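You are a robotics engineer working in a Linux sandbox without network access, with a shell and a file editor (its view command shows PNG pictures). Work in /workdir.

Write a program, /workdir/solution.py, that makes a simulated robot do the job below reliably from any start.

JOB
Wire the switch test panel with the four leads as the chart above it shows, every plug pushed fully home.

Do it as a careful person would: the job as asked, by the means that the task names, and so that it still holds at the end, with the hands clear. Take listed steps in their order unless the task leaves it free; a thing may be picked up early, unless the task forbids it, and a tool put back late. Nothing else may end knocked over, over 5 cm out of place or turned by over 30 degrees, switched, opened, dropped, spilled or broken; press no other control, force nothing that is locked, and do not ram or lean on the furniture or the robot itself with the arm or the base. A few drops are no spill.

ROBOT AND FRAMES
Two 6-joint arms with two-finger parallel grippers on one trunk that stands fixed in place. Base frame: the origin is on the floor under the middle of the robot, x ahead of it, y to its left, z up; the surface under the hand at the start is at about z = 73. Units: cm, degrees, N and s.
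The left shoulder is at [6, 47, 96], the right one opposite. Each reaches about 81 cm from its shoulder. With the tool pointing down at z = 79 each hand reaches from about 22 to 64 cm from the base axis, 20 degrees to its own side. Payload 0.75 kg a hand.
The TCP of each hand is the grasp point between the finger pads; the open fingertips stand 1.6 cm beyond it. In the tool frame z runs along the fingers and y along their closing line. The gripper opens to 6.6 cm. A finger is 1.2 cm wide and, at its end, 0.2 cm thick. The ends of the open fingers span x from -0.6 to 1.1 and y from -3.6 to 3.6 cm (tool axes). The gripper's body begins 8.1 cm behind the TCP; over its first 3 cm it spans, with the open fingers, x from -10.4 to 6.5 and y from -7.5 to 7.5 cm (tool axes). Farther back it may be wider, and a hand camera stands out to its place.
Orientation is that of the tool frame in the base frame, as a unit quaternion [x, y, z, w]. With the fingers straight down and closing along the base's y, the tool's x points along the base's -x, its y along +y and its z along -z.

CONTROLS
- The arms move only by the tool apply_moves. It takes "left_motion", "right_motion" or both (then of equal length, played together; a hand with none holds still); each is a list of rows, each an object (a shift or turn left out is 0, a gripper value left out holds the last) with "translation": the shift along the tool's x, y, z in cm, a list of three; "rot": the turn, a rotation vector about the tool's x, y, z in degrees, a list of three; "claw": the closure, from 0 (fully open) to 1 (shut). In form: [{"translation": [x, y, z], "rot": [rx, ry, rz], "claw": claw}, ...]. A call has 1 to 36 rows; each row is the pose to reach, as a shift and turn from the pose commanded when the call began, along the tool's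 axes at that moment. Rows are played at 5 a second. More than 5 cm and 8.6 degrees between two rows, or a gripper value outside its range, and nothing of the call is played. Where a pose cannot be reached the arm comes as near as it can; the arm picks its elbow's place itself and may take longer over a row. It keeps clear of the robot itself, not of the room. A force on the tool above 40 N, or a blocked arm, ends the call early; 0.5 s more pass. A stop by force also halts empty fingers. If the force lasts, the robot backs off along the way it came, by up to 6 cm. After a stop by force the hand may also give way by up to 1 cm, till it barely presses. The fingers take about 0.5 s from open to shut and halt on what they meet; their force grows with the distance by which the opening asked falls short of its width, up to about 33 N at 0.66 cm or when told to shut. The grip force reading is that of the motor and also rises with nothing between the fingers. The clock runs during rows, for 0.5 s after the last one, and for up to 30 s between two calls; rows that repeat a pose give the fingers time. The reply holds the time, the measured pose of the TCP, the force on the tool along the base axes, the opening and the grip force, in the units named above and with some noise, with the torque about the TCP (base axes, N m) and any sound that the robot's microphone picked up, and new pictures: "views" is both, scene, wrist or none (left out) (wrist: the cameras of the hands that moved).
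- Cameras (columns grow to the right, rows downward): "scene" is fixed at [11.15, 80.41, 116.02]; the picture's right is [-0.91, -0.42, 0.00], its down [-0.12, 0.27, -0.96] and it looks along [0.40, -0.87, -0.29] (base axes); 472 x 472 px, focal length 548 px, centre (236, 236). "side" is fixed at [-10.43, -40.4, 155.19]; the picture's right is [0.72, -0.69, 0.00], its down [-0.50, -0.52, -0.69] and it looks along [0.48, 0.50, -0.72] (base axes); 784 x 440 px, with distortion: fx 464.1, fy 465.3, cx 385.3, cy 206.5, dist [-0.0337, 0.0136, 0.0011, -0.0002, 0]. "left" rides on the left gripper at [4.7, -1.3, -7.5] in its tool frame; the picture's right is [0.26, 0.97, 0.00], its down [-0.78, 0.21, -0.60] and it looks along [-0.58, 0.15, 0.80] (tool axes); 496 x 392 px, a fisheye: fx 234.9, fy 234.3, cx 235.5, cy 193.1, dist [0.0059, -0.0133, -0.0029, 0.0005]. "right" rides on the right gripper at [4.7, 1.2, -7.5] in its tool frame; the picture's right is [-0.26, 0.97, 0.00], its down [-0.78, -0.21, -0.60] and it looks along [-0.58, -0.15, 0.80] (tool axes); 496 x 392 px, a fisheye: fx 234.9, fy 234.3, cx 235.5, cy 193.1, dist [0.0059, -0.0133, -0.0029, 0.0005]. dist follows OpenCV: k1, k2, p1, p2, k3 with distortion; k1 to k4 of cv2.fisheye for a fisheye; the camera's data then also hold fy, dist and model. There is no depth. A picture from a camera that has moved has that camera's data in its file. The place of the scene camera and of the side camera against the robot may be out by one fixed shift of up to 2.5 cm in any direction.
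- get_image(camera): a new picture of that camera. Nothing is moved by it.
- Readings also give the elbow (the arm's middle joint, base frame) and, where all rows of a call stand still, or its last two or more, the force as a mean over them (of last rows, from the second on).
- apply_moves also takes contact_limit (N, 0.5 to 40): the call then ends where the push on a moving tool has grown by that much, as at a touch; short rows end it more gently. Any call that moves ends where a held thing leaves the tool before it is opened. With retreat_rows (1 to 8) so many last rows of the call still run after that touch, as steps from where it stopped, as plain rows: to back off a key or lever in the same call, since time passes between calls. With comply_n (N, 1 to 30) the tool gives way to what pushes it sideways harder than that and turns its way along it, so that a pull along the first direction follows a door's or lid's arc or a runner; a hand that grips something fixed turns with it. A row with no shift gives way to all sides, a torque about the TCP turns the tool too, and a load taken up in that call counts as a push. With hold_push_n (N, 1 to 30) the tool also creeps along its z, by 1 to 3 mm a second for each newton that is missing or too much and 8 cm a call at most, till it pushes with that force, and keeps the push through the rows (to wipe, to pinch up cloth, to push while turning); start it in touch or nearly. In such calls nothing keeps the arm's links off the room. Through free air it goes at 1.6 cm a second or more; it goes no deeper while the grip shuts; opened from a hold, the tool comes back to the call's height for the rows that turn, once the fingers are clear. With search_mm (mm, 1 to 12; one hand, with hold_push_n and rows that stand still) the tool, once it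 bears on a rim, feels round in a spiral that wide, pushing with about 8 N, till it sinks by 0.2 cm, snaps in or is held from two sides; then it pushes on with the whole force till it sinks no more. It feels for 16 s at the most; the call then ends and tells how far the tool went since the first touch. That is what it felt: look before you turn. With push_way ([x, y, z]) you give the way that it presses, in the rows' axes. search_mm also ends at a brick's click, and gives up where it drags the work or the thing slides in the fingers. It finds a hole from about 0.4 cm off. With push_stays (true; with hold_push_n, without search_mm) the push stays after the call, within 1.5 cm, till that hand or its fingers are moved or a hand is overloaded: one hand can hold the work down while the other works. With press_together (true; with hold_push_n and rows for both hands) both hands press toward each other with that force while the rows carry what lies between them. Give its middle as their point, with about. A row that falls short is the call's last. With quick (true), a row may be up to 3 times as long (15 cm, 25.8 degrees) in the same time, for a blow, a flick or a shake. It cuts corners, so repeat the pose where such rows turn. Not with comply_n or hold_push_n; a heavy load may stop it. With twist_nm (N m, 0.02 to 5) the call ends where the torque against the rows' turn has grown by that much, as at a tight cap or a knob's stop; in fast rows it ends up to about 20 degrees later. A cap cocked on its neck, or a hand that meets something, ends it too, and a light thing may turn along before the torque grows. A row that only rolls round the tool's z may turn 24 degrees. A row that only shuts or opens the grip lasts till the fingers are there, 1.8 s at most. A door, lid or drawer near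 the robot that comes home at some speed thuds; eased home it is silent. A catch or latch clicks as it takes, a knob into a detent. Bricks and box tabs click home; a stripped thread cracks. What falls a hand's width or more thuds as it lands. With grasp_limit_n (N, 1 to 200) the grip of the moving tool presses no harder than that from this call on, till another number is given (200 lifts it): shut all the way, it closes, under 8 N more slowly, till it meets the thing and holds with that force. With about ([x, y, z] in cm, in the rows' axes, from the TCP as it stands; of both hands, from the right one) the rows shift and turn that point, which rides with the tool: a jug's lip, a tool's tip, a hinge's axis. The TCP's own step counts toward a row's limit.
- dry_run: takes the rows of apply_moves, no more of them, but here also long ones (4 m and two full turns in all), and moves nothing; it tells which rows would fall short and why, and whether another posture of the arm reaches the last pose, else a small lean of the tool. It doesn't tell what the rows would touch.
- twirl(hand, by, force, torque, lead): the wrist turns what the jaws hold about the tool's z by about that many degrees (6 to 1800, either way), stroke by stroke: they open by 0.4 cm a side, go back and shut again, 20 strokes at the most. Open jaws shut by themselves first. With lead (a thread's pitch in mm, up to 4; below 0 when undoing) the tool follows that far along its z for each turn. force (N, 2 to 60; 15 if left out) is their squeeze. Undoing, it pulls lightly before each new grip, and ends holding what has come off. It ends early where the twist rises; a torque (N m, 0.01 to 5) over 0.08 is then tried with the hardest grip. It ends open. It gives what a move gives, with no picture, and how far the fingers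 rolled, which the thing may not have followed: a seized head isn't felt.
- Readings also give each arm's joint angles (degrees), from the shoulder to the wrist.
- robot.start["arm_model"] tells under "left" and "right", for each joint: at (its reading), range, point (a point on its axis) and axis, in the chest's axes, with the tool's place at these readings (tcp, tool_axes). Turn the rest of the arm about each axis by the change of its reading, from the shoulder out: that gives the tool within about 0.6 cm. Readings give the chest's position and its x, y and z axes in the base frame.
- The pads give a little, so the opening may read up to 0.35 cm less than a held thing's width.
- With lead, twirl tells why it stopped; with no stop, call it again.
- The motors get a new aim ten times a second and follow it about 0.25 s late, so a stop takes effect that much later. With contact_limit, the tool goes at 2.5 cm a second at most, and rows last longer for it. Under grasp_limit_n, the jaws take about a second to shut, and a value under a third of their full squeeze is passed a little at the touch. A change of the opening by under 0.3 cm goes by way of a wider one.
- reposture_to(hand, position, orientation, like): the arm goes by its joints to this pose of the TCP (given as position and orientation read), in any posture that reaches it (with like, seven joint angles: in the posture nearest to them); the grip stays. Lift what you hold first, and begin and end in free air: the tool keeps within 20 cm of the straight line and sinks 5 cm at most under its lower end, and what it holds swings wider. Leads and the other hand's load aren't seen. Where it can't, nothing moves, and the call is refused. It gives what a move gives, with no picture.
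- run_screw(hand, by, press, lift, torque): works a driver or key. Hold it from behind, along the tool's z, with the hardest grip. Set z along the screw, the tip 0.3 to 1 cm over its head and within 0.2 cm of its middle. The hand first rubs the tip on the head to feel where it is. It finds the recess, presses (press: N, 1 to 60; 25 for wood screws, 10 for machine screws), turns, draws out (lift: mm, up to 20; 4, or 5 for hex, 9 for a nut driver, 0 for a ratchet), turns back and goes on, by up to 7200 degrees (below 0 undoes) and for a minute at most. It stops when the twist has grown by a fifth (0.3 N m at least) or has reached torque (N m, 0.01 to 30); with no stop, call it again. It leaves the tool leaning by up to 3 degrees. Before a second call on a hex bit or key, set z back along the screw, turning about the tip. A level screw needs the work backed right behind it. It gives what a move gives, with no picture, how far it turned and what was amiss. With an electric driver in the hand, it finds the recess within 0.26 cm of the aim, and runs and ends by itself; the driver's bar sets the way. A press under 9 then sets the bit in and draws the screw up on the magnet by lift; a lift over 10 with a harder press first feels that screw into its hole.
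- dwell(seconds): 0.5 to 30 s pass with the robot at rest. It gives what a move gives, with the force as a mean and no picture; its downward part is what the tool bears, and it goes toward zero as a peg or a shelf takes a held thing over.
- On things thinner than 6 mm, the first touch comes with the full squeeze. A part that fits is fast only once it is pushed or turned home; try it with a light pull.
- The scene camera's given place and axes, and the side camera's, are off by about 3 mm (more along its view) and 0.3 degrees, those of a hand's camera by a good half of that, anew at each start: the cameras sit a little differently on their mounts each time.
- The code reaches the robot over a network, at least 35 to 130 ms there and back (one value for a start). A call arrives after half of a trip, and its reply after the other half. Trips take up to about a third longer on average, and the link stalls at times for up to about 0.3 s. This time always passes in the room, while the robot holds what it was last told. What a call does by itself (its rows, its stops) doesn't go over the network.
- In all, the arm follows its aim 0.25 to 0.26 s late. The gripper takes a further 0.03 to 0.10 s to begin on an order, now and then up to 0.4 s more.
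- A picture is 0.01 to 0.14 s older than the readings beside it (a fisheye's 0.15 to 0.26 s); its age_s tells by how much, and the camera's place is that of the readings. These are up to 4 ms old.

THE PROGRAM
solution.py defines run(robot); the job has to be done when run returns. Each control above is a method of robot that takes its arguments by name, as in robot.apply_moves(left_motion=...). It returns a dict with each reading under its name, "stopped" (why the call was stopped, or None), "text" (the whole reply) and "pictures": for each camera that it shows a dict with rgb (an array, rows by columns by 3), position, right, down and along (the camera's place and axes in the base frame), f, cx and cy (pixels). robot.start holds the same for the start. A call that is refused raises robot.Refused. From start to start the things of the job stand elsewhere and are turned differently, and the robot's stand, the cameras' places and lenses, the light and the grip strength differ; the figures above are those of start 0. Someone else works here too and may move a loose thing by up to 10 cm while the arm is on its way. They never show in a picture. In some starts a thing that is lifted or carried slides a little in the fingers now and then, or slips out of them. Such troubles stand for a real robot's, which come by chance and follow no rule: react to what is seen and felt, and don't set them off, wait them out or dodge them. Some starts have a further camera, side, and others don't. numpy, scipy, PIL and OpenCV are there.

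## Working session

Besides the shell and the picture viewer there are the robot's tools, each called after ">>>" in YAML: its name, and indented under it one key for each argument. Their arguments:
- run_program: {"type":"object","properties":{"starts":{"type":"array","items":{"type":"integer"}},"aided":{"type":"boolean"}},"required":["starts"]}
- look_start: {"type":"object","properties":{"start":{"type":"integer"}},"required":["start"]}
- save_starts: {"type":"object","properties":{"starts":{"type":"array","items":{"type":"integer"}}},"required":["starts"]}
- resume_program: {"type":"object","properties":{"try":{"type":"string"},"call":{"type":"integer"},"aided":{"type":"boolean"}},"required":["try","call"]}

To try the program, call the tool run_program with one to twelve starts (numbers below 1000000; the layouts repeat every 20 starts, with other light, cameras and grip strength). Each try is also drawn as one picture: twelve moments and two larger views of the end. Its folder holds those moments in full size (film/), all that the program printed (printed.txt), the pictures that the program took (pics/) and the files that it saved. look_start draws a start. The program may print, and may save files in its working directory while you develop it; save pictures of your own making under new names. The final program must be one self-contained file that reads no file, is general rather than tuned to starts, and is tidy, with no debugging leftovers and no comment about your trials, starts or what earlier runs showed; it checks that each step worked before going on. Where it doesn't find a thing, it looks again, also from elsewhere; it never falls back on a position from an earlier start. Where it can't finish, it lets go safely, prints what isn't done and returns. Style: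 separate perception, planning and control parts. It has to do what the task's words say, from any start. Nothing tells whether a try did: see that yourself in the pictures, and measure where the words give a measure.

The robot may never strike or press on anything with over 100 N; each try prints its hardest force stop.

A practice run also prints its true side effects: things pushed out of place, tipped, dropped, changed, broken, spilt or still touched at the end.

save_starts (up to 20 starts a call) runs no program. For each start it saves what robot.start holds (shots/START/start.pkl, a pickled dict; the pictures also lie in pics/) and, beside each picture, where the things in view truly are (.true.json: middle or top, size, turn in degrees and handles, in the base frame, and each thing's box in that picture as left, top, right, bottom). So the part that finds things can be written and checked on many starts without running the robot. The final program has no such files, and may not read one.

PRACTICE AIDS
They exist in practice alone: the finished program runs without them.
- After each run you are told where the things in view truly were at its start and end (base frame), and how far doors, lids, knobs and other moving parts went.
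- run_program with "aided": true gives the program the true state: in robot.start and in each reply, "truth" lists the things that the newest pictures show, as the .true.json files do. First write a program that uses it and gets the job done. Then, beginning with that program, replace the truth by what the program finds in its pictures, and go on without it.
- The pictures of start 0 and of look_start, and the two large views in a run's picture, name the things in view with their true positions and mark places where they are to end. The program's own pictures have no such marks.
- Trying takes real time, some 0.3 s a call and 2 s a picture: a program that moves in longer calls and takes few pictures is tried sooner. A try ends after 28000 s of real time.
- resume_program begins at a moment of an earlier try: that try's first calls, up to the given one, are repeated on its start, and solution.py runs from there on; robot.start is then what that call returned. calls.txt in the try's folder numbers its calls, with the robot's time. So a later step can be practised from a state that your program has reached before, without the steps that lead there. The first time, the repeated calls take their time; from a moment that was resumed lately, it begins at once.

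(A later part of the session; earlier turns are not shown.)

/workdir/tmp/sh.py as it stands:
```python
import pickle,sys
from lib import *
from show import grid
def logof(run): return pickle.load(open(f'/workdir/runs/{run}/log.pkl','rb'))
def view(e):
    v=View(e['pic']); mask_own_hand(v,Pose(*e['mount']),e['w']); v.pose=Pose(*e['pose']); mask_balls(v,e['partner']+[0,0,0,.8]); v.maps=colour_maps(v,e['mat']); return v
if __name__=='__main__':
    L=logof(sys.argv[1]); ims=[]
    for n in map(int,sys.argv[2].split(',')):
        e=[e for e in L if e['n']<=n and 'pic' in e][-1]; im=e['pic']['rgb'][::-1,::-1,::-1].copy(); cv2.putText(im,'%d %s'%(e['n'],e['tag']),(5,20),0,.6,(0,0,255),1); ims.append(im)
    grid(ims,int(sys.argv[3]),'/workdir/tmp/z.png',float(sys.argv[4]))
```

```bash
cd /workdir && cat src/32_moves.py src/40_arm.py
```

```text
# ======================================================================================
# Planning: what a springy lead does when one of its plugs is moved
# ======================================================================================

LEAD_SPAN = 27.0


def splay(span):
    """How far each plug of a relaxed lead points away from the line between the two."""
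    return np.interp(span, [0.0, 6.7, 13.7, 20.0, 25.0, 28.0, 33.0], [130.0, 113.0, 90.0, 68.0, 47.0, 33.0, 0.0])


def handedness(plug, other):
    """+1 if `plug` is the left end of its lead, seen from the lead's bow; -1 if it is the right one."""
    return 1.0 if np.cross(plug.R[:, 0] + other.R[:, 0], plug.p - other.p)[2] > 0.0 else -1.0


def lead_after(plug, other, middles, yaws):
    """For new places of a plug: the strain on its lead in degrees, and the other plug's middles and yaws."""
    way, yaw = handedness(plug, other), yaw_of(plug.R[:, 0])
    old, new = (plug.out(PLUG_MIDDLE) - other.out(PLUG_MIDDLE))[:2], (middles - other.out(PLUG_MIDDLE))[:, :2]
    span, swing = np.linalg.norm(new, axis=1), wrap(np.degrees(np.arctan2(new[:, 1], new[:, 0])) - yaw_of(old))
    relaxed = yaw_of(old) - way * splay(np.linalg.norm(old))
    strain = wrap(yaw - relaxed) + relaxed + wrap(yaws - yaw) - (yaw_of(old) + swing - way * splay(span))
    facing = yaw_of(old) + swing - way * (180.0 - splay(span))
    return (np.abs(strain), middles[:, :2] - unit(new + 1e-9) * np.minimum(span, LEAD_SPAN)[:, None],
            wrap(facing + np.clip(wrap(yaw_of(other.R[:, 0]) - facing), -20.0, 20.0)))


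class Scene:
    """What is known of the leads: their sockets, which of these are filled, and where the loose plugs lie."""

    def __init__(self):
        self.wiring, self.views = {}, []
        self.loose = {colour: [] for colour in COLOURS}
        self.served, self.filled, self.proud = set(), set(), {}

    def free_sockets(self, colour):
        return [socket for socket in self.wiring[colour] if socket not in self.filled]

    def anchor(self, colour):
        """Where the lead leaves the panel, if one end of it is plugged in."""
        return next((SOCKETS[socket] + CABLE_ROOT for socket in self.wiring[colour] if socket in self.filled), None)

    def other_end(self, colour, plug):
        """The other plug of the same lead, or None if that isn't known."""
        ends = [Pose(SOCKETS[socket]) for socket in self.wiring[colour] if socket in self.filled]
        return next(iter(ends + [other.pose for other in self.loose[colour] if other is not plug]), None)

    def own_socket(self, colour, plug):
        """The socket for a plug that leaves the two ends of its lead uncrossed."""
        sockets, other = self.free_sockets(colour), self.other_end(colour, plug)
        if other is None:
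            return min(sockets, key=lambda socket: abs(SOCKET_Y[socket] - plug.middle[1]))
        return max(sockets, key=lambda socket: SOCKET_Y[socket] * handedness(plug.pose, other))

    def balls(self, without=None):
        """The plugs as obstacles; those in sockets with the stiff first stretch of their cables."""
        stub = np.vstack([PLUG_BALLS[1:], [(-5.0, 0.0, 0.0, 0.3), (-6.0, 0.0, -0.2, 0.2)]])
        balls = [placed_balls(Pose(SOCKETS[socket]), stub) for socket in self.filled]
        balls += [placed_balls(plug.pose, PLUG_BALLS) for plugs in self.loose.values() for plug in plugs if plug is not without]
        return np.vstack([np.zeros((0, 4))] + balls)

    def in_loop(self, colour, points, margin=2.2):
        """Whether the lead of that colour, plugged in at both ends, hangs over or round points of the mat."""
        sides = SOCKET_Y[self.wiring[colour]]
        radius = np.ptp(sides) / 2.0
        bend = radius * np.pi / 2.0 - 20.3
        return np.hypot(np.minimum(points[..., 0] - bend, 0.0), points[..., 1] - sides.mean()) < radius + margin


# ======================================================================================
# Planning: which plug goes where, and how it is held
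# ======================================================================================

# Grips as (yaw of the hand against the plug, tilt, cost).  A plug is pushed home only from behind.
PUSHING_GRIPS = [(0.0, 40.0, 0.0), (0.0, 46.0, 0.4), (0.0, 33.0, 0.4)]
CARRYING_GRIPS = PUSHING_GRIPS + [(0.0, 18.0, 0.6), (0.0, 0.0, 0.8), (180.0, 0.0, 1.5), (180.0, 20.0, 1.5), (180.0, 40.0, 1.5)]
OPENINGS = (3.2, 2.5, 1.9)
HOLDING, RELEASING = 1.3, 2.6
ROLLS = (0.0, 15.0, -15.0, 28.0, -28.0, 40.0, -40.0)
SPOT_YAWS, SPOT_MIDDLES = np.split(np.array([(yaw, x, y, PLUG_HALF) for yaw in np.arange(-80.0, 81.0, 20.0)
                                             for x in np.arange(-28.0, -6.0, 1.5) for y in np.arange(-30.0, 38.0, 2.0)]), [1], axis=1)
SPOT_YAWS = SPOT_YAWS.ravel()
FOOTPRINT = np.array([(x, y, -0.3) for x in np.arange(-2.4, 3.1, 0.9) for y in np.arange(-2.0, 2.1, 0.4)])
FINGER_SWEEP = np.array(list(itertools.product(np.arange(-0.4, 1.3, 0.4), np.linspace(-0.5, 0.5, 11), np.arange(-4.0, 1.5, 0.35))))


def grip_pose(yaw, tilt):
    """The tool in a lying plug's frame: the fingertips just off the mat, the pads on the body's middle."""
    c, s = np.cos(np.radians(tilt)), np.sin(np.radians(tilt))
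    height = 0.2 + 1.6 * c + 0.85 * s
    ahead = (height - 0.275 * s - 0.8) * s / c - 0.275 * c
    return Pose([-1.68, 0.0, height - PLUG_HALF] - ahead * heading(yaw), tool_axes(yaw, tilt))


def at_socket(socket, roll, depth, rise=0.0, aside=0.0):
    """A plug on a socket's axis with its front at `depth`, or off the axis toward its own top or left."""
    return Pose(SOCKETS[socket], turn("x", roll)) @ Pose([depth, aside, rise])


def entry_poses(socket, roll):
    """The plug as it comes up to a socket, as it sits in it, and where the open hand leaves to."""
    return at_socket(socket, roll, -4.5, 2.0), at_socket(socket, roll, 0.0), at_socket(socket, roll, -3.5, 5.5)


def at_spots(points):
    """Points given about a plug's middle, for a plug at each of the spots."""
    return SPOT_MIDDLES[:, None] + np.einsum("nij,kj->nki", turn("z", SPOT_YAWS), points)


@dataclass
class Grip:
    """How a hand takes a plug.  It is `fouled` if another lead would come between the fingers with it."""
    side: str
    tool: Pose
    rise: np.ndarray
    opening: float
    hover: np.ndarray
    fouled: bool
    cost: float


@dataclass
class Move:
    """A plug is taken with a grip and goes either into a socket or to a spot on the mat."""
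    colour: str
    plug: Sighting
    grip: Grip
    socket: int = None
    spot: Pose = None
    worked: bool = False


class Planner:
    """Chooses the next move.  `models` are the arms' kinematics, `history` the moves made so far."""

    def __init__(self, models, scene, history):
        self.models, self.scene, self.history = models, scene, history

    def router(self, side, plug, opening, hold=None, anchor=None):
        return Router(self.models[side], self.scene.balls(plug), opening, hold, anchor)

    def strain(self, side, q):
        return 15.0 / max(self.models[side].slack(q), 1.0)

    def repeats(self, plug, side, tool):
        """The cost of trying again what has gone wrong before."""
        near = [move.grip for move in self.history if not move.worked and np.linalg.norm(move.plug.middle - plug.middle) < 2.0]
        return sum(2.0 if other.side == side and np.allclose(other.tool.R, tool.R) else 1.0 for other in near)

    def fouled(self, colour, tool, opening):
        points = tool.out(FINGER_SWEEP * [1.0, opening + 0.2, 1.0])
        others = [other for other in COLOURS if other != colour]
        return (strand(self.scene.views, others, points[points[:, 2] > 0.3]) > 0.45).sum() > 2

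    def grips(self, colour, plug, kinds):
        """The ways in which the arms can take a plug, the best first."""
        found = []
        for side, (yaw, tilt, cost) in itertools.product(SIDES, kinds):
            tool = grip_pose(yaw, tilt)
            pose = resting(plug.pose) @ tool
            rises = [8.0 * UP + back * pose.R[:, 2] * [1.0, 1.0, 0.0] for back in (-4.5, 0.0)] + [np.array([-4.0, 0.0, 5.0])]
            routers = [self.router(side, plug, opening) for opening in OPENINGS]
            for q in routers[0].postures(pose):
                options = []
                for (narrow, router), rise in itertools.product(enumerate(routers), rises):
                    if all(option.fouled and option.opening > OPENINGS[narrow] for option in options) and router.clearance([q])[0][0] > 0.25:
                        way = router.close_way(q, pose.shifted(rise))
                        if way is not None and router.model.slack(way[-1]) > JOINT_MARGIN:
                            fouled = self.fouled(colour, pose, OPENINGS[narrow])
                            total = cost + 0.6 * narrow + 4.0 * fouled + self.strain(side, q) + self.repeats(plug, side, tool)
                            options.append(Grip(side, tool, rise, OPENINGS[narrow], way[-1], fouled, total))
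                found += sorted(options, key=lambda grip: grip.cost)[:1]
        return sorted(found, key=lambda grip: grip.cost)

    def entries(self, side, plug, hold, socket):
        """The ways in which an arm can push a plug home, the best first: (cost, roll, posture before the socket)."""
        router, found = self.router(side, plug, RELEASING), []
        for roll in ROLLS:
            before, home, after = (pose @ hold.inverse() for pose in entry_poses(socket, roll))
            for q in router.postures(home):
                room, height = router.clearance([q])
                if room[0] > 0.1 and height[0] > 2.0:
                    ways = [router.close_way(q, pose, margin=0.1) for pose in (before, after)]
                    if all(way is not None and np.abs(way[-1] - q).max() < 45.0 for way in ways):
                        awkward = ramp(abs(q[4]), 22.0, 8.0) + 2.0 * ramp(room[0], 0.4, 0.1)
                        found.append((abs(roll) / 25.0 + self.strain(side, q) + awkward, roll, ways[0][-1]))
        return sorted(found, key=lambda entry: entry[0])

    def carry(self, colour, plug, grip, goals):
        """The way of the held plug from above its place to one of the postures `goals`, or None."""
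        router = self.router(grip.side, plug, HOLDING, grip.tool.inverse(), self.scene.anchor(colour))
        return router.far_way(grip.hover, goals)

    def lead_costs(self, colour, plug, middles, yaws, ease):
        """The cost of what putting a plug at each of some places does to its lead, if `ease` degrees of strain are free."""
        scene, other = self.scene, self.scene.other_end(colour, plug)
        if other is None:
            return np.zeros(len(middles))
        strain, places, facings = lead_after(plug.pose, other, middles, yaws)
        drag = np.linalg.norm(places - other.out(PLUG_MIDDLE)[:2], axis=1)
        costs = np.maximum(strain - ease, 0.0) / ease
        if scene.anchor(colour) is not None:
            return costs + np.where(drag > 0.0, np.inf, 0.0)
        costs += 0.05 * drag + ramp(np.abs(facings), 60.0, 110.0) * 2.0
        for lead in COLOURS:
            costs += 1.5 * (drag > 2.0) * (not scene.free_sockets(lead)) * scene.in_loop(lead, places)
        return costs

    def plugging(self, colour, most):
        """The best move that takes a plug straight into a socket, if its grip and its lead cost under `most`."""
        scene, options, entries = self.scene, [], {}
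        for plug in scene.loose[colour]:
            for grip, socket in itertools.product(self.grips(colour, plug, PUSHING_GRIPS), scene.free_sockets(colour)):
                cost = 4.0 * grip.fouled + self.repeats(plug, grip.side, grip.tool) / 2.0
                if len(scene.free_sockets(colour)) == 2:
                    cost += self.lead_costs(colour, plug, SOCKETS[[socket]] + PLUG_MIDDLE, np.zeros(1), 45.0)[0]
                    cost += 1.5 * (socket != scene.own_socket(colour, plug))
                key = (grip.side, socket, round(grip.tool.R[2, 2], 3))
                if cost < most and key not in entries:
                    entries[key] = self.entries(grip.side, None, grip.tool.inverse(), socket)[:4]
                options += [(cost + grip.cost + entry + np.abs(q - grip.hover)[3:].sum() / 150.0, Move(colour, plug, grip, socket), q)
                            for entry, _, q in (entries[key] if cost < most else [])]
        options.sort(key=lambda option: option[0])
        return next((move for _, move, q in options[:20] if self.carry(colour, move.plug, move.grip, [q]) is not None), None)

    def spot_costs(self, colour, plug, loops):
        """For each spot, how little it suits the plug, which is to stay out of the `loops` of those leads."""
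        scene = self.scene
        costs = 8.0 * clutter(scene.views, [lead for lead in COLOURS if lead != colour], at_spots(FOOTPRINT)).mean(axis=1)
        costs += self.lead_costs(colour, plug, SPOT_MIDDLES, SPOT_YAWS, 18.0) + 0.006 * np.abs(SPOT_YAWS)
        costs += 0.03 * np.linalg.norm(SPOT_MIDDLES - plug.middle, axis=1)
        costs += 0.05 * np.linalg.norm(SPOT_MIDDLES - SOCKETS[scene.own_socket(colour, plug)], axis=1)
        for lead in COLOURS:
            costs += 3.0 * (lead in loops or not scene.free_sockets(lead)) * scene.in_loop(lead, SPOT_MIDDLES, 3.0)
        obstacles = scene.balls(plug)[:, :2]
        gaps = np.min([np.linalg.norm(points[:, None, :2] - obstacles, axis=-1).min(axis=1, initial=np.inf)
                       for points in np.moveaxis(at_spots(PLUG_AXIS[::2] - PLUG_MIDDLE), 1, 0)], axis=0)
        moved = np.linalg.norm(SPOT_MIDDLES - plug.middle, axis=1) + np.abs(wrap(SPOT_YAWS - plug.yaw)) / 10.0
        return np.where((gaps > 3.0) & (moved > 3.0), costs + 1.5 * ramp(gaps, 5.5, 3.0), np.inf)

    def shifting(self, colour, plug, out_of=None):
        """The best move that lays a plug where it can be taken to its socket, and clear of lead `out_of`'s loop."""
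        scene, grips = self.scene, self.grips(colour, plug, CARRYING_GRIPS)
        if not grips:
            return None
        waiting = [lead for lead in COLOURS if lead != colour and out_of is not None]
        costs = self.spot_costs(colour, plug, waiting)
        if grips[0].fouled:
            # Another lead may come along, so the plug is only drawn a little way out from under it.
            costs[np.abs(np.linalg.norm(SPOT_MIDDLES - plug.middle, axis=1) - 6.0) > 2.5] = np.inf
        else:
            grips = [grip for grip in grips if not grip.fouled]
            if out_of is not None:
                costs[scene.in_loop(out_of, SPOT_MIDDLES, 3.0)] = np.inf
        holds = [grip_pose(yaw, tilt) for yaw, tilt, _ in PUSHING_GRIPS]
        takers = [(self.router(side, plug, OPENINGS[0]), tool) for side, tool in itertools.product(SIDES, holds)
                  if self.entries(side, plug, tool.inverse(), scene.own_socket(colour, plug))]
        routers = {side: self.router(side, plug, RELEASING) for side in SIDES}
        best, least, tries = None, np.inf, 0
        for index in np.argsort(costs)[:900]:
            if costs[index] + grips[0].cost >= least or tries > 40:
                break
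            spot = lying_plug(SPOT_MIDDLES[index], SPOT_YAWS[index])
            settled = [lying_plug(SPOT_MIDDLES[index], SPOT_YAWS[index] + swing) for swing in (0.0, -15.0, 15.0)]
            ready = any(all(router.can_stand(pose @ tool) for pose in settled) for router, tool in takers)
            for grip in grips:
                cost = costs[index] + grip.cost + 4.0 * (not ready)
                router = routers[grip.side]
                ways = [router.close_way(q, (spot @ grip.tool).shifted(5.0 * UP)) for q in router.can_stand(spot @ grip.tool)] if cost < least else []
                goals = [way[-1] for way in ways if way is not None]
                tries += bool(goals)
                if goals and self.carry(colour, plug, grip, goals) is not None:
                    best, least = Move(colour, plug, grip, spot=spot), cost
        return best

    def under_loop(self, colour):
        return [(other, plug) for other in COLOURS if other != colour for plug in self.scene.loose[other]
                if self.scene.in_loop(colour, plug.middle)]

    def leading_first(self, colour, plugs):
        """Plugs of a lead in the order in which they can go toward its sockets without passing each other."""
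        goal = SOCKET_Y[self.scene.wiring[colour]].mean()
        return sorted(plugs, key=lambda plug: abs(plug.middle[1] - goal))

    def shifts_lately(self):
        """How many plugs have been shifted since one last went into a socket."""
        return len(list(itertools.takewhile(lambda move: move.socket is None or not move.worked, reversed(self.history))))

    def next_move(self):
        """A lead that is begun is finished first; before the next one, its loop's place is cleared of plugs."""
        scene, patient = self.scene, self.shifts_lately() < 7
        leads = [colour for colour in COLOURS if scene.loose[colour]]
        leads.sort(key=lambda colour: (len(scene.free_sockets(colour)), len(self.under_loop(colour)),
                                       -abs(SOCKET_Y[scene.wiring[colour]].mean())))
        for colour in leads:
            covered = self.under_loop(colour) if patient and len(scene.free_sockets(colour)) == 2 else []
            for other in COLOURS:
                for plug in self.leading_first(other, [plug for lead, plug in covered if lead == other]):
                    if move := self.shifting(other, plug, out_of=colour):
                        return move
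            if move := self.plugging(colour, 3.5 if patient else np.inf):
                return move
            for plug in self.leading_first(colour, scene.loose[colour]):
                if move := self.shifting(colour, plug):
                    return move
            if move := self.plugging(colour, np.inf):
                return move
        return None


# ======================================================================================
# Control: one soft arm
# ======================================================================================

FULL_OPENING = 6.6
MOST_ROWS = 36


class Setback(Exception):
    """A step didn't work out; the job looks afresh and goes on."""


class Friction:
    """Each joint trails its command by a dead band; this learns the bands and leads the command by them."""

    # How the middle and the half width of each band grow with each cm that the wrist reaches out.
    BY_REACH = np.array([[0.0, 0.0], [-0.04, 0.019], [0.018, 0.0], [0.0, 0.0], [-0.012, 0.0], [0.0, 0.0]])

    def __init__(self, kinematics):
        self.kinematics = kinematics
        self.usual = np.array([[0.0, 0.14], [-0.48, 1.05], [0.05, 0.43], [0.0, 0.18], [-0.15, 0.2], [0.0, 0.15]])
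        self.doubt = np.array([np.diag([0.15, 0.2 * half]) ** 2 for _, half in self.usual])

    def band(self, q):
        """The middle and the half width of each joint's band at a posture."""
        reach = np.linalg.norm((self.kinematics.links(q)[1] - self.kinematics.shoulder)[:2])
        return (self.usual + self.BY_REACH * (reach - 45.0)).T

    def lead(self, q, lag, change):
        middle, half = self.band(q)
        wanted = np.clip(lag + 25.0 * change, middle - half, middle + half)
        return np.where(np.abs(change) > 0.004, wanted, lag)

    def learn(self, q, lag, way, distance):
        """Take in the lags after a free move; `way` is +1 or -1 for the joints that were sliding at its end."""
        middle, half = self.band(q)
        for joint, (usual, doubt) in enumerate(zip(self.usual, self.doubt)):
            doubt += np.diag([0.005, 0.0005]) ** 2 * (1.0 + distance) ** 2
            if way[joint]:
                effect = np.array([1.0, way[joint]])
                gain = doubt @ effect / (effect @ doubt @ effect + (0.15 if joint < 3 else 0.25) ** 2)
                usual += gain * (lag[joint] - middle[joint] - way[joint] * half[joint])
                usual[1] = max(usual[1], 0.05)
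                doubt -= np.outer(gain, effect @ doubt)


class Arm:
    """Sends rows to one arm and keeps track of its readings and of the pose last commanded."""

    def __init__(self, robot, side):
        self.robot, self.side = robot, side
        self.kinematics = Kinematics(robot.start["arm_model"][side], np.array(robot.start["chest position"]))
        self.friction = Friction(self.kinematics)
        self.take(robot.start)
        self.command = self.tool

    def take(self, reply):
        side = self.side
        self.reply = reply
        self.tool = Pose(reply[f"{side}_position"], Rotation.from_quat(reply[f"{side}_orientation"]).as_matrix())
        joints = np.array(reply[f"{side}_joint angles"])[USED_JOINTS]
        exact = self.kinematics.nearest(self.tool, joints)
        self.q = exact if exact is not None and np.abs(exact - joints).max() < 1.5 else joints
        self.opening = reply[f"{side}_width"]

    def send(self, poses, opening=None, **options):
        """Play commanded poses as one call.  True if all of them were played."""
        rows = []
        for pose in in_short_steps(self.command, poses):
            step = self.command.step_to(pose)
            rows.append({"translation": step[:3].tolist(), "rot": step[3:].tolist()})
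            if opening is not None:
                rows[-1]["claw"] = float(np.clip(1.0 - opening / FULL_OPENING, 0.0, 1.0))
        try:
            self.take(self.robot.apply_moves(**{f"{self.side}_motion": rows}, **options))
        except self.robot.Refused as refusal:
            raise Setback(f"the {self.side} arm refused a move: {refusal}") from refusal
        whole = not self.reply["stopped"] and "out of reach" not in self.reply["text"]
        self.command = poses[-1] if whole else self.tool
        return whole

    def lag(self):
        commanded = self.kinematics.nearest(self.command, self.q)
        return np.zeros(6) if commanded is None else np.clip(commanded - self.q, -4.0, 4.0)

    def follow(self, path, pace=3.0, opening=None, **options):
        """Go through a list of postures at up to `pace` cm a row.  True if nothing stopped the arm."""
        start, before, lag = self.q, self.q, self.lag()
        slid, poses, last_q = np.zeros(6), [self.command], self.q
        for index, q in enumerate(path):
            change, before = q - before, q
            slid = np.where(slid * change < 0.0, 0.0, slid) + change
            lag = self.friction.lead(q, lag, change)
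            pose = self.kinematics.tool(q + lag)
            step = poses[-1].step_to(pose)
            if (index == len(path) - 1 or np.linalg.norm(step[:3]) > pace - 1.0 or np.linalg.norm(step[3:]) > 4.0
                    or np.abs(q - last_q).max() > 8.0):
                poses += in_short_steps(poses[-1], [pose], pace)
                last_q = q
        poses = poses[1:] + [poses[-1]] * 2
        for first in range(0, len(poses), MOST_ROWS):
            final = first + MOST_ROWS >= len(poses)
            if not self.send(poses[first:first + MOST_ROWS], opening, **(options if final else {})):
                return False
        moved = (np.abs(slid) > 0.3) & (np.abs(self.q - path[-1]) < 0.7 * np.abs(slid))
        self.friction.learn(self.q, self.lag(), np.sign(slid) * moved, np.linalg.norm((self.q - start)[:3]))
        return True

    def grip(self, opening, **options):
        return self.send([self.command] * 3, opening, **options)

    def relax(self):
        """Command the joints to where they are, so that they push on nothing."""
        self.send([self.kinematics.tool(self.q + self.friction.band(self.q)[0])] * 2)


def in_short_steps(start, poses, pace=4.5):
    """The poses, with more between them where they are too far apart for one row."""
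    rows = []
    for last, pose in zip([start] + poses, poses):
        step = last.step_to(pose)
        pieces = int(max(np.linalg.norm(step[:3]) / pace, np.linalg.norm(step[3:]) / 8.0)) + 1
        rows += [last.nudged(step * k / pieces) for k in range(1, pieces + 1)]
    return rows


class Creep:
    """Fine steps of an arm: each joint is led by the lag with which it last slid that way."""

    LEAST = np.array([0.04, 0.05, 0.06, 0.1, 0.1, 0.2])

    def __init__(self, arm):
        self.arm = arm
        middle, half = arm.friction.band(arm.q)
        lag = arm.lag()
        self.edges = np.array([np.minimum(middle - 0.9 * half, lag), np.maximum(middle + 0.9 * half, lag)])

    def lead(self, change):
        """The lags that make the joints slide by `change`; those that are to stay keep theirs."""
        return np.where(np.abs(change) > self.LEAST, self.edges[(change > 0.0).astype(int), np.arange(6)], self.arm.lag() - change)

    def step(self, q, **options):
        arm, change = self.arm, q - self.arm.q
        whole = arm.send([arm.kinematics.tool(q + self.lead(change))], **options)
        ends = (change > 0.0).astype(int), np.arange(6)
        self.edges[ends] += 0.6 * (np.abs(change) > self.LEAST) * np.clip(arm.lag() - self.edges[ends], -0.6, 0.6)
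        return whole
```

```bash
cd /workdir && cat src/41_hand.py src/42_handling.py
```

```text
GRIPPED = (0.95, 1.42)


@dataclass
class Load:
    """A plug in the fingers: its pose in the tool frame as it was taken and as it was last seen."""
    colour: str
    taken: Pose
    hold: Pose
    anchor: np.ndarray


class Hand(Arm):
    """An arm with its camera.  Its poses are true ones in the panel frame, kept right by what it sees."""

    def __init__(self, robot, side, scene):
        super().__init__(robot, side)
        self.scene, self.calibration, self.partner = scene, None, None
        self.first_view = View(robot.start["pictures"][side])
        self.mount = self.tool.inverse() @ self.first_view.reported
        self.residual, self.mat, self.view, self.fix = Pose(), None, None, None
        self.plug, self.load = None, None

    def model(self):
        model = self.calibration.model(self.side)
        model.tip = model.tip @ self.residual @ self.mount.inverse()
        return model

    def pose(self):
        return self.model().tool(self.q)

    def held(self):
        return self.pose() @ self.load.hold

    def balls(self):
        return arm_balls(self.model(), self.q, hand_balls(self.opening))

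    def picture(self):
        if self.side not in self.reply["pictures"]:
            self.send([self.command] * 2, views="wrist")
        self.view = View(self.reply["pictures"][self.side])
        mask_own_hand(self.view, self.mount, self.opening)
        return self.view

    def look(self):
        """Take the picture, place it against the panel, and bring the calibration and the load up to date."""
        view, calibration = self.picture(), self.calibration
        view.pose, covariance = calibration.predict(self.side, self.q)
        mask_balls(view, self.partner.balls() + [0.0, 0.0, 0.0, 0.8])
        if self.load is not None:
            mask_plug(view, view.pose @ self.mount.inverse() @ self.load.hold)
        self.fix = fit_camera(view, view.pose, 4.0 * covariance + spread(0.3, 0.7), self.scene.filled)
        self.residual = Pose()
        if self.fix.good():
            calibration.update(self.side, self.q, self.fix)
            expected = calibration.model(self.side).tool(self.q)
            slack = spread(0.06, 0.15)
            step = slack @ np.linalg.solve(slack + self.fix.covariance, expected.step_to(self.fix.pose))
            self.residual = Pose().nudged(step)
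        tool = self.pose()
        view.pose = tool @ self.mount
        mat = mat_colour(view)
        self.mat = self.mat if mat is None else mat
        view.maps = colour_maps(view, self.mat)
        if self.load is not None:
            self.load.hold = tool.inverse() @ held_plug(view, self.mount, self.opening, self.load.colour, tool @ self.load.taken).pose
        return view

    def router(self, opening=None, laden=True):
        others = np.vstack([self.scene.balls(self.plug), self.partner.balls() + [0.0, 0.0, 0.0, 1.5]])
        load = (self.load.hold, self.load.anchor) if laden and self.load is not None else ()
        return Router(self.model(), others, opening or self.opening, *load)

    def check(self, whole):
        """Raise a setback unless the last call ran to its end with the load still in the fingers."""
        if self.load is not None and self.opening < GRIPPED[0]:
            raise Setback(f"the {self.load.colour} plug slipped out of the fingers")
        if not whole:
            raise Setback(f"the {self.side} arm was stopped: {self.reply['stopped']}")

    def go(self, path, look, **options):
        if path is None:
            raise Setback(f"the {self.side} arm has no safe way")
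        self.check(self.follow(path, **({"views": "wrist"} if look else {}), **options))
        return self.look() if look else None

    def travel(self, tool, like=None, opening=None, look=True):
        """Go to a pose through free air, in the posture nearest to `like` if that is given."""
        router = self.router(max(opening or 0.0, self.opening))
        goals = router.postures(tool, 2.0)
        if like is not None:
            goals = sorted(goals, key=lambda q: np.abs(q - like).sum())[:1]
        return self.go(router.far_way(self.q, goals), look, opening=opening, pace=3.5 if self.load is None else 2.5)

    def slide(self, tool, look=True):
        """Go straight to a pose near the work."""
        return self.go(self.router(laden=False).close_way(self.q, tool, margin=-0.2), look, pace=2.0)

    def posture_for(self, tool, point):
        """The posture that brings a point of the tool frame to where `tool` has it; a slight turn is let be."""
        model = self.model()
        now = model.tool(self.q)
        twist = now.step_to(tool)[3:]
        turned = now.nudged(np.r_[0.0, 0.0, 0.0, twist * ramp(np.linalg.norm(twist), 0.8, 3.0)])
        q = model.nearest(turned.shifted(tool.out(point) - turned.out(point)), self.q)
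        if q is None:
            raise Setback(f"the {self.side} arm can't reach that far")
        return q

    def settle(self, tool, tolerance):
        """Creep until the fingertips are within `tolerance` of where the pose has them, a few steps at most."""
        creep, tips = Creep(self), np.array([0.3, 0.0, 1.2])
        for _ in range(4):
            if np.linalg.norm(self.pose().out(tips) - tool.out(tips)) < tolerance:
                break
            self.check(creep.step(self.posture_for(tool, tips)))


# ======================================================================================
# Control: taking, laying down and plugging in
# ======================================================================================

JOINT_STIFFNESS = np.array([130.0, 125.0, 220.0, 60.0, 120.0, 20.0])  # N m per radian
PIN_TIP = np.array([PIN_LENGTH, 0.0, 0.0])
MOST_PUSH, MOST_PUSH_OUTSIDE = 18.0, 7.5
# Where the pin is tried against the socket's middle, one place after the other: (up, left).
PROBES = [(0.0, 0.0), (0.0, 0.0), (-0.22, 0.0), (0.22, 0.0), (0.0, 0.22), (0.0, -0.22), (-0.45, 0.0), (0.45, 0.0)]


def follow_plug(view, colour, plug):
    """The plug's place from a new, nearer picture."""
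    seen = fit_plug(view, view.maps[colour], plug.pose, plug.covariance + drift(0.07, 1.0))
    if fit_score(view, view.maps[colour], seen.pose) < 0.35:
        raise Setback(f"the {colour} plug is no longer where it was")
    return seen


def confirm_plug(views, colour, plug):
    """The plug's place from the survey and the last picture, unless that shows it to have been moved."""
    view, image = views[-1], views[-1].maps[colour]
    plug = follow_plug(view, colour, joint_sighting(views, colour, plug.pose))
    fresh = plug_at(view, image, plug.middle)
    if fresh.score > fit_score(view, image, plug.pose) + 0.15:
        raise Setback(f"the {colour} plug has been moved")
    return plug


def take(hand, move):
    """Pick a plug off the mat and lift it."""
    grip, colour = move.grip, move.colour
    hand.plug = move.plug
    view = hand.travel((resting(move.plug.pose) @ grip.tool).shifted(grip.rise), grip.hover, grip.opening)
    plug = confirm_plug(hand.scene.views + [view], colour, move.plug)
    hand.scene.views = []
    for shift, tolerance in ((0.3 * grip.rise, 0.15 * grip.opening - 0.1), (0.2 * UP, 0.3)):
        plug = follow_plug(hand.slide((resting(plug.pose) @ grip.tool).shifted(shift)), colour, plug)
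        hand.settle((resting(plug.pose) @ grip.tool).shifted(shift if shift[2] > 1.0 else 0.0), tolerance)
    hand.grip(0.0)
    if not GRIPPED[0] < hand.opening < GRIPPED[1] + 0.5 * grip.fouled:
        raise Setback(f"the fingers closed to {hand.opening:.1f} cm on the {colour} plug")
    tool = hand.pose()
    hold = squared(tool.inverse() @ resting(plug.pose))
    hand.load = Load(colour, hold, hold, hand.scene.anchor(colour))
    hand.slide(tool.shifted(0.7 * grip.rise))


def squared(hold):
    """A plug's pose in the tool frame once the pads have closed on its flanks."""
    along = unit(hold.R[:, 0] * [1.0, 0.0, 1.0])
    left = np.array([0.0, np.sign(hold.R[1, 1]), 0.0])
    axes = np.column_stack([along, left, np.cross(along, left)])
    return Pose(hold.out(PLUG_MIDDLE) * [1.0, 0.0, 1.0] - axes @ PLUG_MIDDLE, axes)


def let_go(hand, opening=RELEASING):
    hand.grip(opening)
    hand.load = None


def touching_mat(tool, hold):
    """The tool raised or lowered until the lowest corner of the plug or of the fingers is just off the mat."""
    corners = np.vstack([FINGER[0], hold.out(PLUG_BODY), hold.out(PLUG_PIN)])
    return tool.shifted((0.1 - tool.out(corners)[:, 2].min()) * UP)


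def lay_down(hand, spot):
    tool = spot @ hand.load.taken.inverse()
    hand.travel(tool.shifted(5.0 * UP))
    hand.slide(touching_mat(tool, hand.load.hold), look=False)
    let_go(hand)
    hand.slide(hand.pose().shifted(6.0 * UP), look=False)


def line_up(hand, home):
    """Creep the held plug along the axis of the pose `home` until a picture shows its pin right before the hole."""
    creep, fresh = Creep(hand), False
    for steps in range(14):
        tip = hand.held().out(PIN_TIP)
        gap, miss = -tip[0], np.linalg.norm((tip - home.p)[1:])
        if fresh and 0.1 < gap < 0.65 and miss < 0.08 + 0.01 * steps:
            break
        goal = max(gap - 0.35, min(gap - 0.05, 0.45), 0.3)
        tool = home.shifted([-PIN_LENGTH - goal, 0.0, 0.0]) @ hand.load.hold.inverse()
        fresh = goal < 0.65
        hand.check(creep.step(hand.posture_for(tool, hand.load.hold.out(PIN_TIP)), **({"views": "wrist"} if fresh else {})))
        if fresh:
            hand.look()
    return creep


def push(hand, home, creep):
    """Push the held plug along the axis of the pose `home`, in short steps that lead the soft joints.

    True if it was heard to snap in.
    """
    model, hold = hand.model(), hand.load.hold

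    def tip():
        return (model.tool(hand.q) @ hold).out(PIN_TIP)

    start, first = model.tool(hand.q), tip()
    ahead = hand.posture_for(start.shifted([0.3, 0.0, 0.0]), np.zeros(3)) - hand.q
    lag, force, steer, snapped = creep.lead(ahead) + ahead * (np.abs(ahead) <= creep.LEAST), 0.0, np.zeros(3), False
    for _ in range(45):
        depth = tip()[0]
        inside, stride = depth > 0.5, 0.25 if 0.3 < depth < 0.9 else 0.15
        q = model.nearest(start.shifted(np.r_[depth + stride, home.p[1:]] - first + steer), hand.q)
        if q is None:
            break
        give = np.degrees(np.degrees(model.slopes(hand.q, tip())[0] / 100.0) / JOINT_STIFFNESS)
        hand.check(hand.send([hand.kinematics.tool(q + lag + give * force)]))
        force = max(0.0, force + np.clip((depth + stride - tip()[0]) / 0.08, -2.0, 2.0) * (1.0 if inside else 0.7))
        if not inside:
            steer[1:] = np.clip(steer[1:] + 0.6 * (home.p - tip())[1:], -0.7, 0.7)
        if snapped:
            break
        snapped = "snap" in hand.reply["text"] and tip()[0] > 0.5
        if not snapped and (tip()[0] > PIN_LENGTH + 1.0 or force > (MOST_PUSH if inside else MOST_PUSH_OUTSIDE)):
            break
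    return snapped


def leave(hand, socket, roll):
    """Let go of a plug in its socket and draw the hand away."""
    away = entry_poses(socket, roll)[2] @ hand.load.hold.inverse()
    hand.relax()
    let_go(hand)
    hand.scene.served.add(socket)
    hand.slide(away, look=False)
    hand.scene.filled.add(socket)


def plug_in(hand, planner, socket):
    """Carry the held plug to a socket, push it home and leave it there."""
    router, load = hand.router(), hand.load
    entries = planner.entries(hand.side, hand.plug, load.hold, socket)
    entries.sort(key=lambda entry: entry[0] + np.abs(entry[2] - hand.q)[3:].sum() / 150.0)
    roll, path = next(((roll, path) for _, roll, q in entries if (path := router.far_way(hand.q, [q]))), (0.0, None))
    hand.go(path, look=True, pace=2.5)
    for rise, aside in PROBES:
        slip = load.taken.step_to(load.hold)
        if np.linalg.norm(slip[:3]) > 0.9 or abs(slip[4]) > 14.0:
            raise Setback(f"the {load.colour} plug has slid in the fingers")
        home = at_socket(socket, roll, 0.0, rise, aside)
        hand.slide(home.shifted([-PIN_LENGTH - 1.3, 0.0, 0.0]) @ load.hold.inverse())
        if push(hand, home, line_up(hand, home)):
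            return leave(hand, socket, roll)
        hand.relax()
    raise Setback(f"the {load.colour} plug didn't go in")


def push_again(hand, planner, colour, socket):
    """Take hold of a plug that stands out of its socket and push it home."""
    scene, hold = hand.scene, grip_pose(*PUSHING_GRIPS[0][:2]).inverse()
    hand.plug = None
    scene.filled.discard(socket)
    _, roll, q = next(iter(planner.entries(hand.side, None, hold, socket)), (0.0, 0.0, None))
    if q is None:
        raise Setback(f"the {hand.side} arm can't reach the {colour} plug")
    hand.travel(entry_poses(socket, roll)[2] @ hold.inverse(), q, RELEASING)
    tool = at_socket(socket, roll, -scene.proud[socket]) @ hold.inverse()
    hand.slide(tool)
    hand.settle(tool, 0.2)
    hand.grip(0.0)
    hand.load = Load(colour, hold, hold, None)
    hand.check(True)
    push(hand, hand.held(), Creep(hand))
    leave(hand, socket, roll)


def withdraw(hand):
    """Get a hand out from between the plugs, by the first straight way that is open."""
    back = -hand.pose().R[:, 2] * [1.0, 1.0, 0.0]
    for shift in (5.0 * UP + 3.0 * back, 5.0 * UP, [-4.0, 0.0, 4.0], [-4.0, 0.0, 0.5]):
        path = hand.router(laden=False).close_way(hand.q, hand.pose().shifted(shift))
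        if path is not None:
            return hand.follow(path, pace=2.0)
    return False


def put_back(hand, spot):
    """After a setback: lay what the hand still holds on the spot, or else on the mat below, and withdraw."""
    if hand.load is not None and hand.opening > 0.15:
        with contextlib.suppress(Setback):
            hand.slide(hand.pose().shifted([min(-4.0 - hand.held().out(PIN_TIP)[0], 0.0), 0.0, 0.0]), look=False)
            lay_down(hand, spot)
            return
    if hand.load is not None and hand.opening > 0.15:
        path = hand.router(laden=False).close_way(hand.q, touching_mat(hand.pose(), hand.load.hold))
        if path is not None:
            hand.follow(path, pace=2.0)
    let_go(hand, max(hand.opening, RELEASING))
    if hand.pose().p[2] < 10.0:
        withdraw(hand)
```

```bash
cd /workdir && cat src/50_job.py tmp/hook.py; cat tmp/rp.py tmp/pu.py
```

```text
# ======================================================================================
# The job
# ======================================================================================

# Places of the left hand, mirrored for the right one, as (x, y, z, yaw, tilt).
FIRST_LOOKS = [(30.0, 16.0, 97.0, 0.0, 28.0), (28.0, 8.0, 99.0, 0.0, 24.0), (28.0, 24.0, 97.0, -15.0, 28.0),
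               (32.0, 14.0, 101.0, 15.0, 20.0)]  # base frame
ASIDE = (27.0, 36.0, 99.0, 0.0, 10.0)  # base frame
POSTS = [(-24.0, 9.0, 20.0, 0.0, 18.0), (-20.0, 27.0, 22.0, 0.0, 24.0)]  # panel frame
MORE_POSTS = [(-19.0, 3.0, 15.0, -15.0, 25.0), (-17.0, 19.0, 16.0, 0.0, 8.0), (-25.0, 17.0, 18.0, 0.0, -10.0),
              (-18.0, 33.0, 18.0, 0.0, 10.0)]  # panel frame
MOST_ROUNDS, MOST_IDLE_ROUNDS = 50, 3


def place_for(side, place):
    x, y, z, yaw, tilt = place
    way = 1.0 if side == "left" else -1.0
    return Pose([x, way * y, z], tool_axes(way * yaw, tilt))


class Job:
    def __init__(self, robot):
        self.scene, self.history, self.pushed_again = Scene(), [], []
        self.hands = {side: Hand(robot, side, self.scene) for side in SIDES}
        left, right = self.hands.values()
        left.partner, right.partner = right, left

    def find_panel(self):
        """Let each hand look until it sees the panel, and start the calibration from that."""
        fixes = {}
        for side, hand in self.hands.items():
            for place in FIRST_LOOKS:
                path = hand.kinematics.line(hand.q, place_for(side, place))
                if path is None or not hand.follow(path, opening=FULL_OPENING, views="wrist"):
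                    continue
                view = hand.picture()
                hand.mount, _ = fit_mount([hand.first_view, view], hand.mount, FULL_OPENING)
                mask_own_hand(view, hand.mount, FULL_OPENING)
                if fix := search_panel(view):
                    fixes[side] = fix
                    break
            else:
                raise Setback(f"the {side} hand's camera can't find the panel")
        calibration = Calibration({side: hand.kinematics for side, hand in self.hands.items()},
                                  {side: hand.mount for side, hand in self.hands.items()},
                                  self.hands["left"].view.reported @ fixes["left"].pose.inverse())
        for side, hand in self.hands.items():
            hand.calibration = calibration
            calibration.update(side, hand.q, fixes[side])
        self.scene.views = [hand.look() for hand in self.hands.values()]

    def visit(self, hand, tool, look=True):
        """Send an empty hand to a pose; if there is no way, it draws back and tries once more."""
        for _ in range(2):
            try:
                view = hand.travel(tool, opening=FULL_OPENING, look=look)
                self.scene.views += [view] * look
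                return
            except Setback:
                withdraw(hand)

    def step_aside(self, hand):
        tool = hand.model().base @ place_for(hand.side, ASIDE)
        if np.linalg.norm(hand.pose().p - tool.p) > 4.0:
            self.visit(hand, tool, look=False)

    def look_from(self, posts):
        """Each hand in turn visits those of the posts that it can reach."""
        for hand in sorted(self.hands.values(), key=lambda hand: hand.pose().p[2]):
            for post in posts:
                tool = place_for(hand.side, post)
                if hand.router(FULL_OPENING).can_stand(tool):
                    self.visit(hand, tool)
            self.step_aside(hand)

    def read_scene(self):
        """Work out from the pictures which sockets are filled and where the other plugs lie.  True if all add up."""
        scene = self.scene
        scene.wiring = scene.wiring or read_chart(scene.views)
        if scene.wiring is None:
            return False
        sure, scene.proud = True, {}
        for colour in COLOURS:
            for socket in scene.served.intersection(scene.wiring[colour]):
                seen, gap = seated_plug(scene.views, colour, socket) or (None, 0.0)
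                sure &= seen is not None and not 0.3 < seen < 0.8
                if seen is not None:
                    (scene.filled.add if seen > 0.55 else scene.filled.discard)(socket)
                if socket in scene.filled and gap > 0.25:
                    scene.proud[socket], sure = gap, False
            count = len(scene.free_sockets(colour))
            scene.loose[colour] = locate_plugs(scene.views, colour, count, scene.loose[colour])
            sure &= sum(plug.score > 0.6 for plug in scene.loose[colour]) == count
        return sure

    def survey(self, thorough):
        """Bring the scene up to date, looking from more places if something is in doubt."""
        self.look_from(POSTS)
        if thorough or not self.read_scene():
            self.look_from(MORE_POSTS)
            self.read_scene()
        if self.scene.wiring is None:
            raise Setback("the chart can't be read")

    def planner(self):
        return Planner({side: hand.model() for side, hand in self.hands.items()}, self.scene, self.history)

    def make(self, move):
        hand = self.hands[move.grip.side]
        self.history.append(move)
        try:
            take(hand, move)
            if move.socket is None:
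                lay_down(hand, move.spot)
            else:
                plug_in(hand, self.planner(), move.socket)
            move.worked = True
        except Setback as setback:
            print(f"Trying again: {setback}.")
            put_back(hand, flat(move.plug.pose))
        self.scene.loose[move.colour] = []

    def seat(self, socket):
        colour = next(colour for colour in COLOURS if socket in self.scene.wiring[colour])
        hand = self.hands["left" if (self.calibration_base() @ Pose(SOCKETS[socket])).p[1] > 0.0 else "right"]
        self.pushed_again.append(socket)
        try:
            push_again(hand, self.planner(), colour, socket)
        except Setback as setback:
            print(f"Trying again: {setback}.")
            let_go(hand)
            withdraw(hand)

    def calibration_base(self):
        return self.hands["left"].model().base.inverse()

    def do(self):
        self.find_panel()
        scene, idle = self.scene, 0
        for _ in range(MOST_ROUNDS):
            self.survey(thorough=idle > 0)
            proud = [socket for socket in scene.proud if self.pushed_again.count(socket) < 2]
            if proud:
                self.seat(proud[0])
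            elif len(scene.filled) == len(SOCKETS):
                return
            elif move := self.planner().next_move():
                idle = 0
                self.make(move)
            elif (idle := idle + 1) >= MOST_IDLE_ROUNDS:
                raise Setback("no way was found to the remaining plugs")
            scene.views = []
        raise Setback("too many tries were needed")

    def unfinished(self):
        scene = self.scene
        if not scene.wiring:
            return ["no lead is plugged in"]
        return ([f"{len(scene.free_sockets(colour))} {colour} plug(s) not plugged in" for colour in COLOURS if scene.free_sockets(colour)]
                + [f"the plug in socket {socket + 1} from the left may not be fully home" for socket in scene.proud])


def run(robot):
    job = Job(robot)
    try:
        job.do()
    except Setback as setback:
        print(f"Stopped: {setback}.")
    print("Not done: " + "; ".join(job.unfinished()) if job.unfinished() else "All four leads are plugged in as the chart shows.")


# ---------------- development logging ----------------
import pickle,time,traceback,os
np.set_printoptions(precision=2,suppress=True,linewidth=200)
LOG=[]; NOTES=open('notes.txt','w'); TAG=['start']; JOB=[]; T0=time.time()
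def note(*a): print('[%d]'%(len(LOG)),*a,file=NOTES,flush=True)
def rv(R): return Rotation.from_matrix(R).as_rotvec(degrees=True)
class Spy:
    def __init__(s,robot): s._r=robot; s.start=robot.start; s.Refused=robot.Refused
    def apply_moves(s,**kw):
        r=s._r.apply_moves(**kw); side='left' if 'left_motion' in kw else 'right'
        LOG.append(dict(tag=TAG[0],side=side,truth=r.get('truth'),F=r[side+'_wrist_force'],w=r[side+'_width'],n=len(LOG)+1))
        extra=[l for l in r['text'].split('\n') if not l.startswith(('left_','right_','chest','clock','left joints','right joints','stops so far'))]
        if extra: note('   !',extra)
        return r
    def __getattr__(s,name): return getattr(s._r,name)
def wrapm(owner,name,before=None,after=None):
    f=owner[name] if isinstance(owner,dict) else getattr(owner,name)
    def g(*a,**k):
        if before: before(*a,**k)
        r=f(*a,**k)
        if after: after(r,*a,**k)
        return r
    if isinstance(owner,dict): owner[name]=g
    else: setattr(owner,name,g)
def tr(h,colour):
    T=Pose([round(h.calibration.state[0]/5)*5,round((h.calibration.state[1]-2)/5)*5+2,73])
    return [(T.into(t['centre']).round(2).tolist(),round(wrap(t['yaw']+90)),t['tilt']) for t in h.reply.get('truth') or [] if t['name']==colour+' plug']
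CUR=[None]
def looked(v,h):
    P=lambda p:None if p is None else (p.p.copy(),p.R.copy())
    LOG[-1].update(pic=h.reply['pictures'][h.side],pose=P(v.pose),mount=P(h.mount),mat=h.mat,hold=P(h.load and h.load.hold),taken=P(h.load and h.load.taken),fix=(h.fix.dots,h.fix.lines,h.fix.score),colour=CUR[0],filled=set(h.scene.filled),partner=h.partner.balls(),q=h.q.copy(),state=h.calibration.state.copy())
    if not h.fix.good() and TAG[0]!='take': note('   poor fix',TAG[0],h.fix.dots,h.fix.lines,round(h.fix.score))
    if h.load is not None:
        B=h.held(); t=min(tr(h,CUR[0]),key=lambda t:np.linalg.norm(t[0]-B.p),default=None)
        note('   inhand',h.load.taken.step_to(h.load.hold)[[0,2,4]],'tip',B.out([1.4,0,0]),*(['true-mid',t[0]-B.out([-1.4,0,0]),t[1:]] if t else []))
wrapm(Hand,'look',after=looked)
def settag(t): return lambda *a,**k: TAG.__setitem__(0,t)
G=globals()
SNAP=[]
def scene_note(r,j,*a,**k):
    s=j.scene
    note('SCENE t=%d sim=%d'%(time.time()-T0,max(h.reply['clock'] for h in j.hands.values())),len(s.views),'views',sorted(s.filled),s.proud or '',' '.join(c+':'+' '.join('(%.1f,%.1f,%.1f,%.0f|%.2f)'%(*p.middle,p.yaw,p.score) for p in ps) for c,ps in s.loose.items() if ps))
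    LOG[-1].update(scene=dict(wiring=s.wiring,filled=set(s.filled),loose={c:[(p.pose.p,p.pose.R,p.covariance,p.score) for p in ps] for c,ps in s.loose.items()},nviews=len(s.views),models={k:(lambda m:(m.base.p,m.base.R,m.offsets,m.tip.p,m.tip.R))(h.model()) for k,h in j.hands.items()}))
    if j.hands['left'].reply['clock']>SIMLIMIT: raise Setback('time limit')
wrapm(Job,'survey',settag('survey'),scene_note)
def planned(m,p):
    if m is None: return note('MOVE none')
    CUR[0]=m.colour; z=m.grip.tool.R[:,2]
    note('MOVE t=%d'%(time.time()-T0),m.colour,m.plug.middle[:2],round(m.plug.yaw),m.grip.side,'tilt',round(np.degrees(np.arctan2(z[0],-z[2]))),'rev' if m.grip.tool.R[1,1]<0 else '','open',m.grip.opening,'FOULED'*int(m.grip.fouled),'->',m.socket if m.spot is None else (m.spot.out(PLUG_MIDDLE)[:2],round(yaw_of(m.spot.R[:,0]))))
wrapm(Planner,'next_move',after=planned)
wrapm(G,'take',settag('take'),lambda r,h,m: note('  took',h.opening,m.grip.tool.inverse().step_to(h.load.taken)[[0,2,4]]))
wrapm(G,'follow_plug',after=lambda r,v,c,p: note('   plug',r.middle,round(r.yaw,1),round(r.score,2),round(fit_score(v,v.maps[c],r.pose),2)))
wrapm(G,'lay_down',settag('lay'))
wrapm(G,'plug_in',settag('in'))
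wrapm(G,'push_again',lambda *a: (note('AGAIN',a[2:]),settag('again')()))
TRACE=[]
def sent(r,h,*a,**k):
    if getattr(h,'load',None) is not None and TAG[0] in('in','again'): TRACE.append(h.held().out(PIN_TIP))
wrapm(Arm,'send',after=sent)
def trace(name,home):
    note('   '+name,' '.join('%.2f/%.2f/%.2f'%(t[0],*(t-home.p)[1:]) for t in TRACE).replace('0.','.')); TRACE.clear()
wrapm(G,'line_up',lambda *a: TRACE.__delitem__(slice(0,-1)),lambda r,h,home: trace('lined',home))
wrapm(G,'push',after=lambda r,h,home,c: (trace('pushed',home),note('  PUSH',r,'roll',rv(home.R)[0].round(),'q',h.q.round())))
wrapm(G,'put_back',lambda *a: (note('SETBACK',sys.exc_info()[1]),settag('recover')()))
wrapm(G,'withdraw',lambda *a: note('  withdraw',sys.exc_info()[1]))
import sys
SIMLIMIT=1800
_run=run
def run(robot):
    try: _run(Spy(robot))
    except Exception: note(traceback.format_exc()); print(traceback.format_exc()[-400:])
    finally: note('END t=%d'%(time.time()-T0)); pickle.dump(LOG,open('log.pkl','wb'))
from sh import *
import time
np.set_printoptions(precision=2,suppress=True,linewidth=200)
def restore(run,n,L=None):
    L=L or logof(run); e=[e for e in L[:n] if 'scene' in e][-1]; s=e['scene']
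    sc=Scene(); sc.wiring=s['wiring']; sc.filled=set(s['filled']); sc.served=set(s['filled'])
    sc.loose={c:[Sighting(Pose(p,R),cov,score) for p,R,cov,score in ps] for c,ps in s['loose'].items()}
    sc.views=[view(x) for x in [x for x in L[:e['n']] if 'pic' in x][-s['nviews']:]]
    st=pickle.load(open('/workdir/shots/0/start.pkl','rb'))
    models={side:Kinematics(st['arm_model'][side],np.array(st['chest position'])).placed(Pose(m[0],m[1]),m[2],Pose(m[3],m[4])) for side,m in s['models'].items()}
    return sc,models
def desc(m):
    if m is None: return 'none'
    z=m.grip.tool.R[:,2]
    return ' '.join(map(str,(m.colour,m.plug.middle[:2],round(m.plug.yaw),m.grip.side,'tilt',round(np.degrees(np.arctan2(z[0],-z[2]))),'rev' if m.grip.tool.R[1,1]<0 else '','open',m.grip.opening,'FOULED'*int(m.grip.fouled),'->',m.socket if m.spot is None else (m.spot.out(PLUG_MIDDLE)[:2],round(yaw_of(m.spot.R[:,0]))))))
if __name__=='__main__':
    for a in sys.argv[1:]:
        run,n=a.split(':'); sc,models=restore(run,int(n)); P=Planner(models,sc,[])
        print(a,sorted(sc.filled))
        for c,ps in sc.loose.items():
            for p in ps:
                gs=P.grips(c,p,CARRYING_GRIPS)
                print('  ',c,p.middle,round(p.yaw),[(g.side[0],round(np.degrees(np.arctan2(g.tool.R[0,2],-g.tool.R[2,2]))),'rev'*int(g.tool.R[1,1]<0),g.opening,'F'*int(g.fouled)) for g in gs],'spots',np.isfinite(P.spot_costs(c,p,[])).sum())
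        t=time.time(); print('  ',desc(P.next_move()),round(time.time()-t,1))
from sh import *
import re
LAY=pickle.load(open('layouts.pkl','rb'))
for run in sys.argv[1:]:
    L=logof(run); P=LAY[int(run.split('start')[1])%20][0]
    lines=open(f'/workdir/runs/{run}/notes.txt').read().split('\n')
    for i,l in enumerate(lines):
        if ' pushed ' in l:
            n=int(l[1:l.index(']')]); tr=np.array([[float(x) for x in w.split('/')] for w in l.split()[2:]]); ok='True' in lines[i+1]
            if tr[:,0].max()<0.7: continue
            es=L[n-len(tr):n]; col=[e for e in L[:n] if 'colour' in e][-1]['colour']
            ts=[min([t for t in e['truth'] if t['name']==col+' plug'],key=lambda t:abs(t['centre'][2]-78)+abs(t['centre'][0]-P[0]+2)+(abs(t['centre'][0]-P[0]+1.4)<.06 and e is not es[-1] and e is not es[-2])*3,default=None) for e in es]
            if None in ts: continue
            F=np.array([e['F'] for e in es]); F0=F[:3,0].mean()
            k=len(tr)-(3 if ok else 1); j=int(np.argmax(tr[:,0]>0.45))
            print(run[-2:],n,col[:3],'OK' if ok else 'NO','F %2.0f'%(F0-F[j:k+1,0].min()),'start tilt',ts[0]['tilt'],'| entry z %.2f tilt'%tr[j,2],ts[j]['tilt'],'| end d %.2f true %.1f dy %.2f dz %.2f tilt'%(tr[k,0],ts[k]['centre'][0]-P[0]+2.8,*(tr[k]-tr[j])[1:]),ts[k]['tilt'],'yaw',ts[k]['yaw']+90,re.findall(r'roll \S+',lines[i+1])[0])
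```

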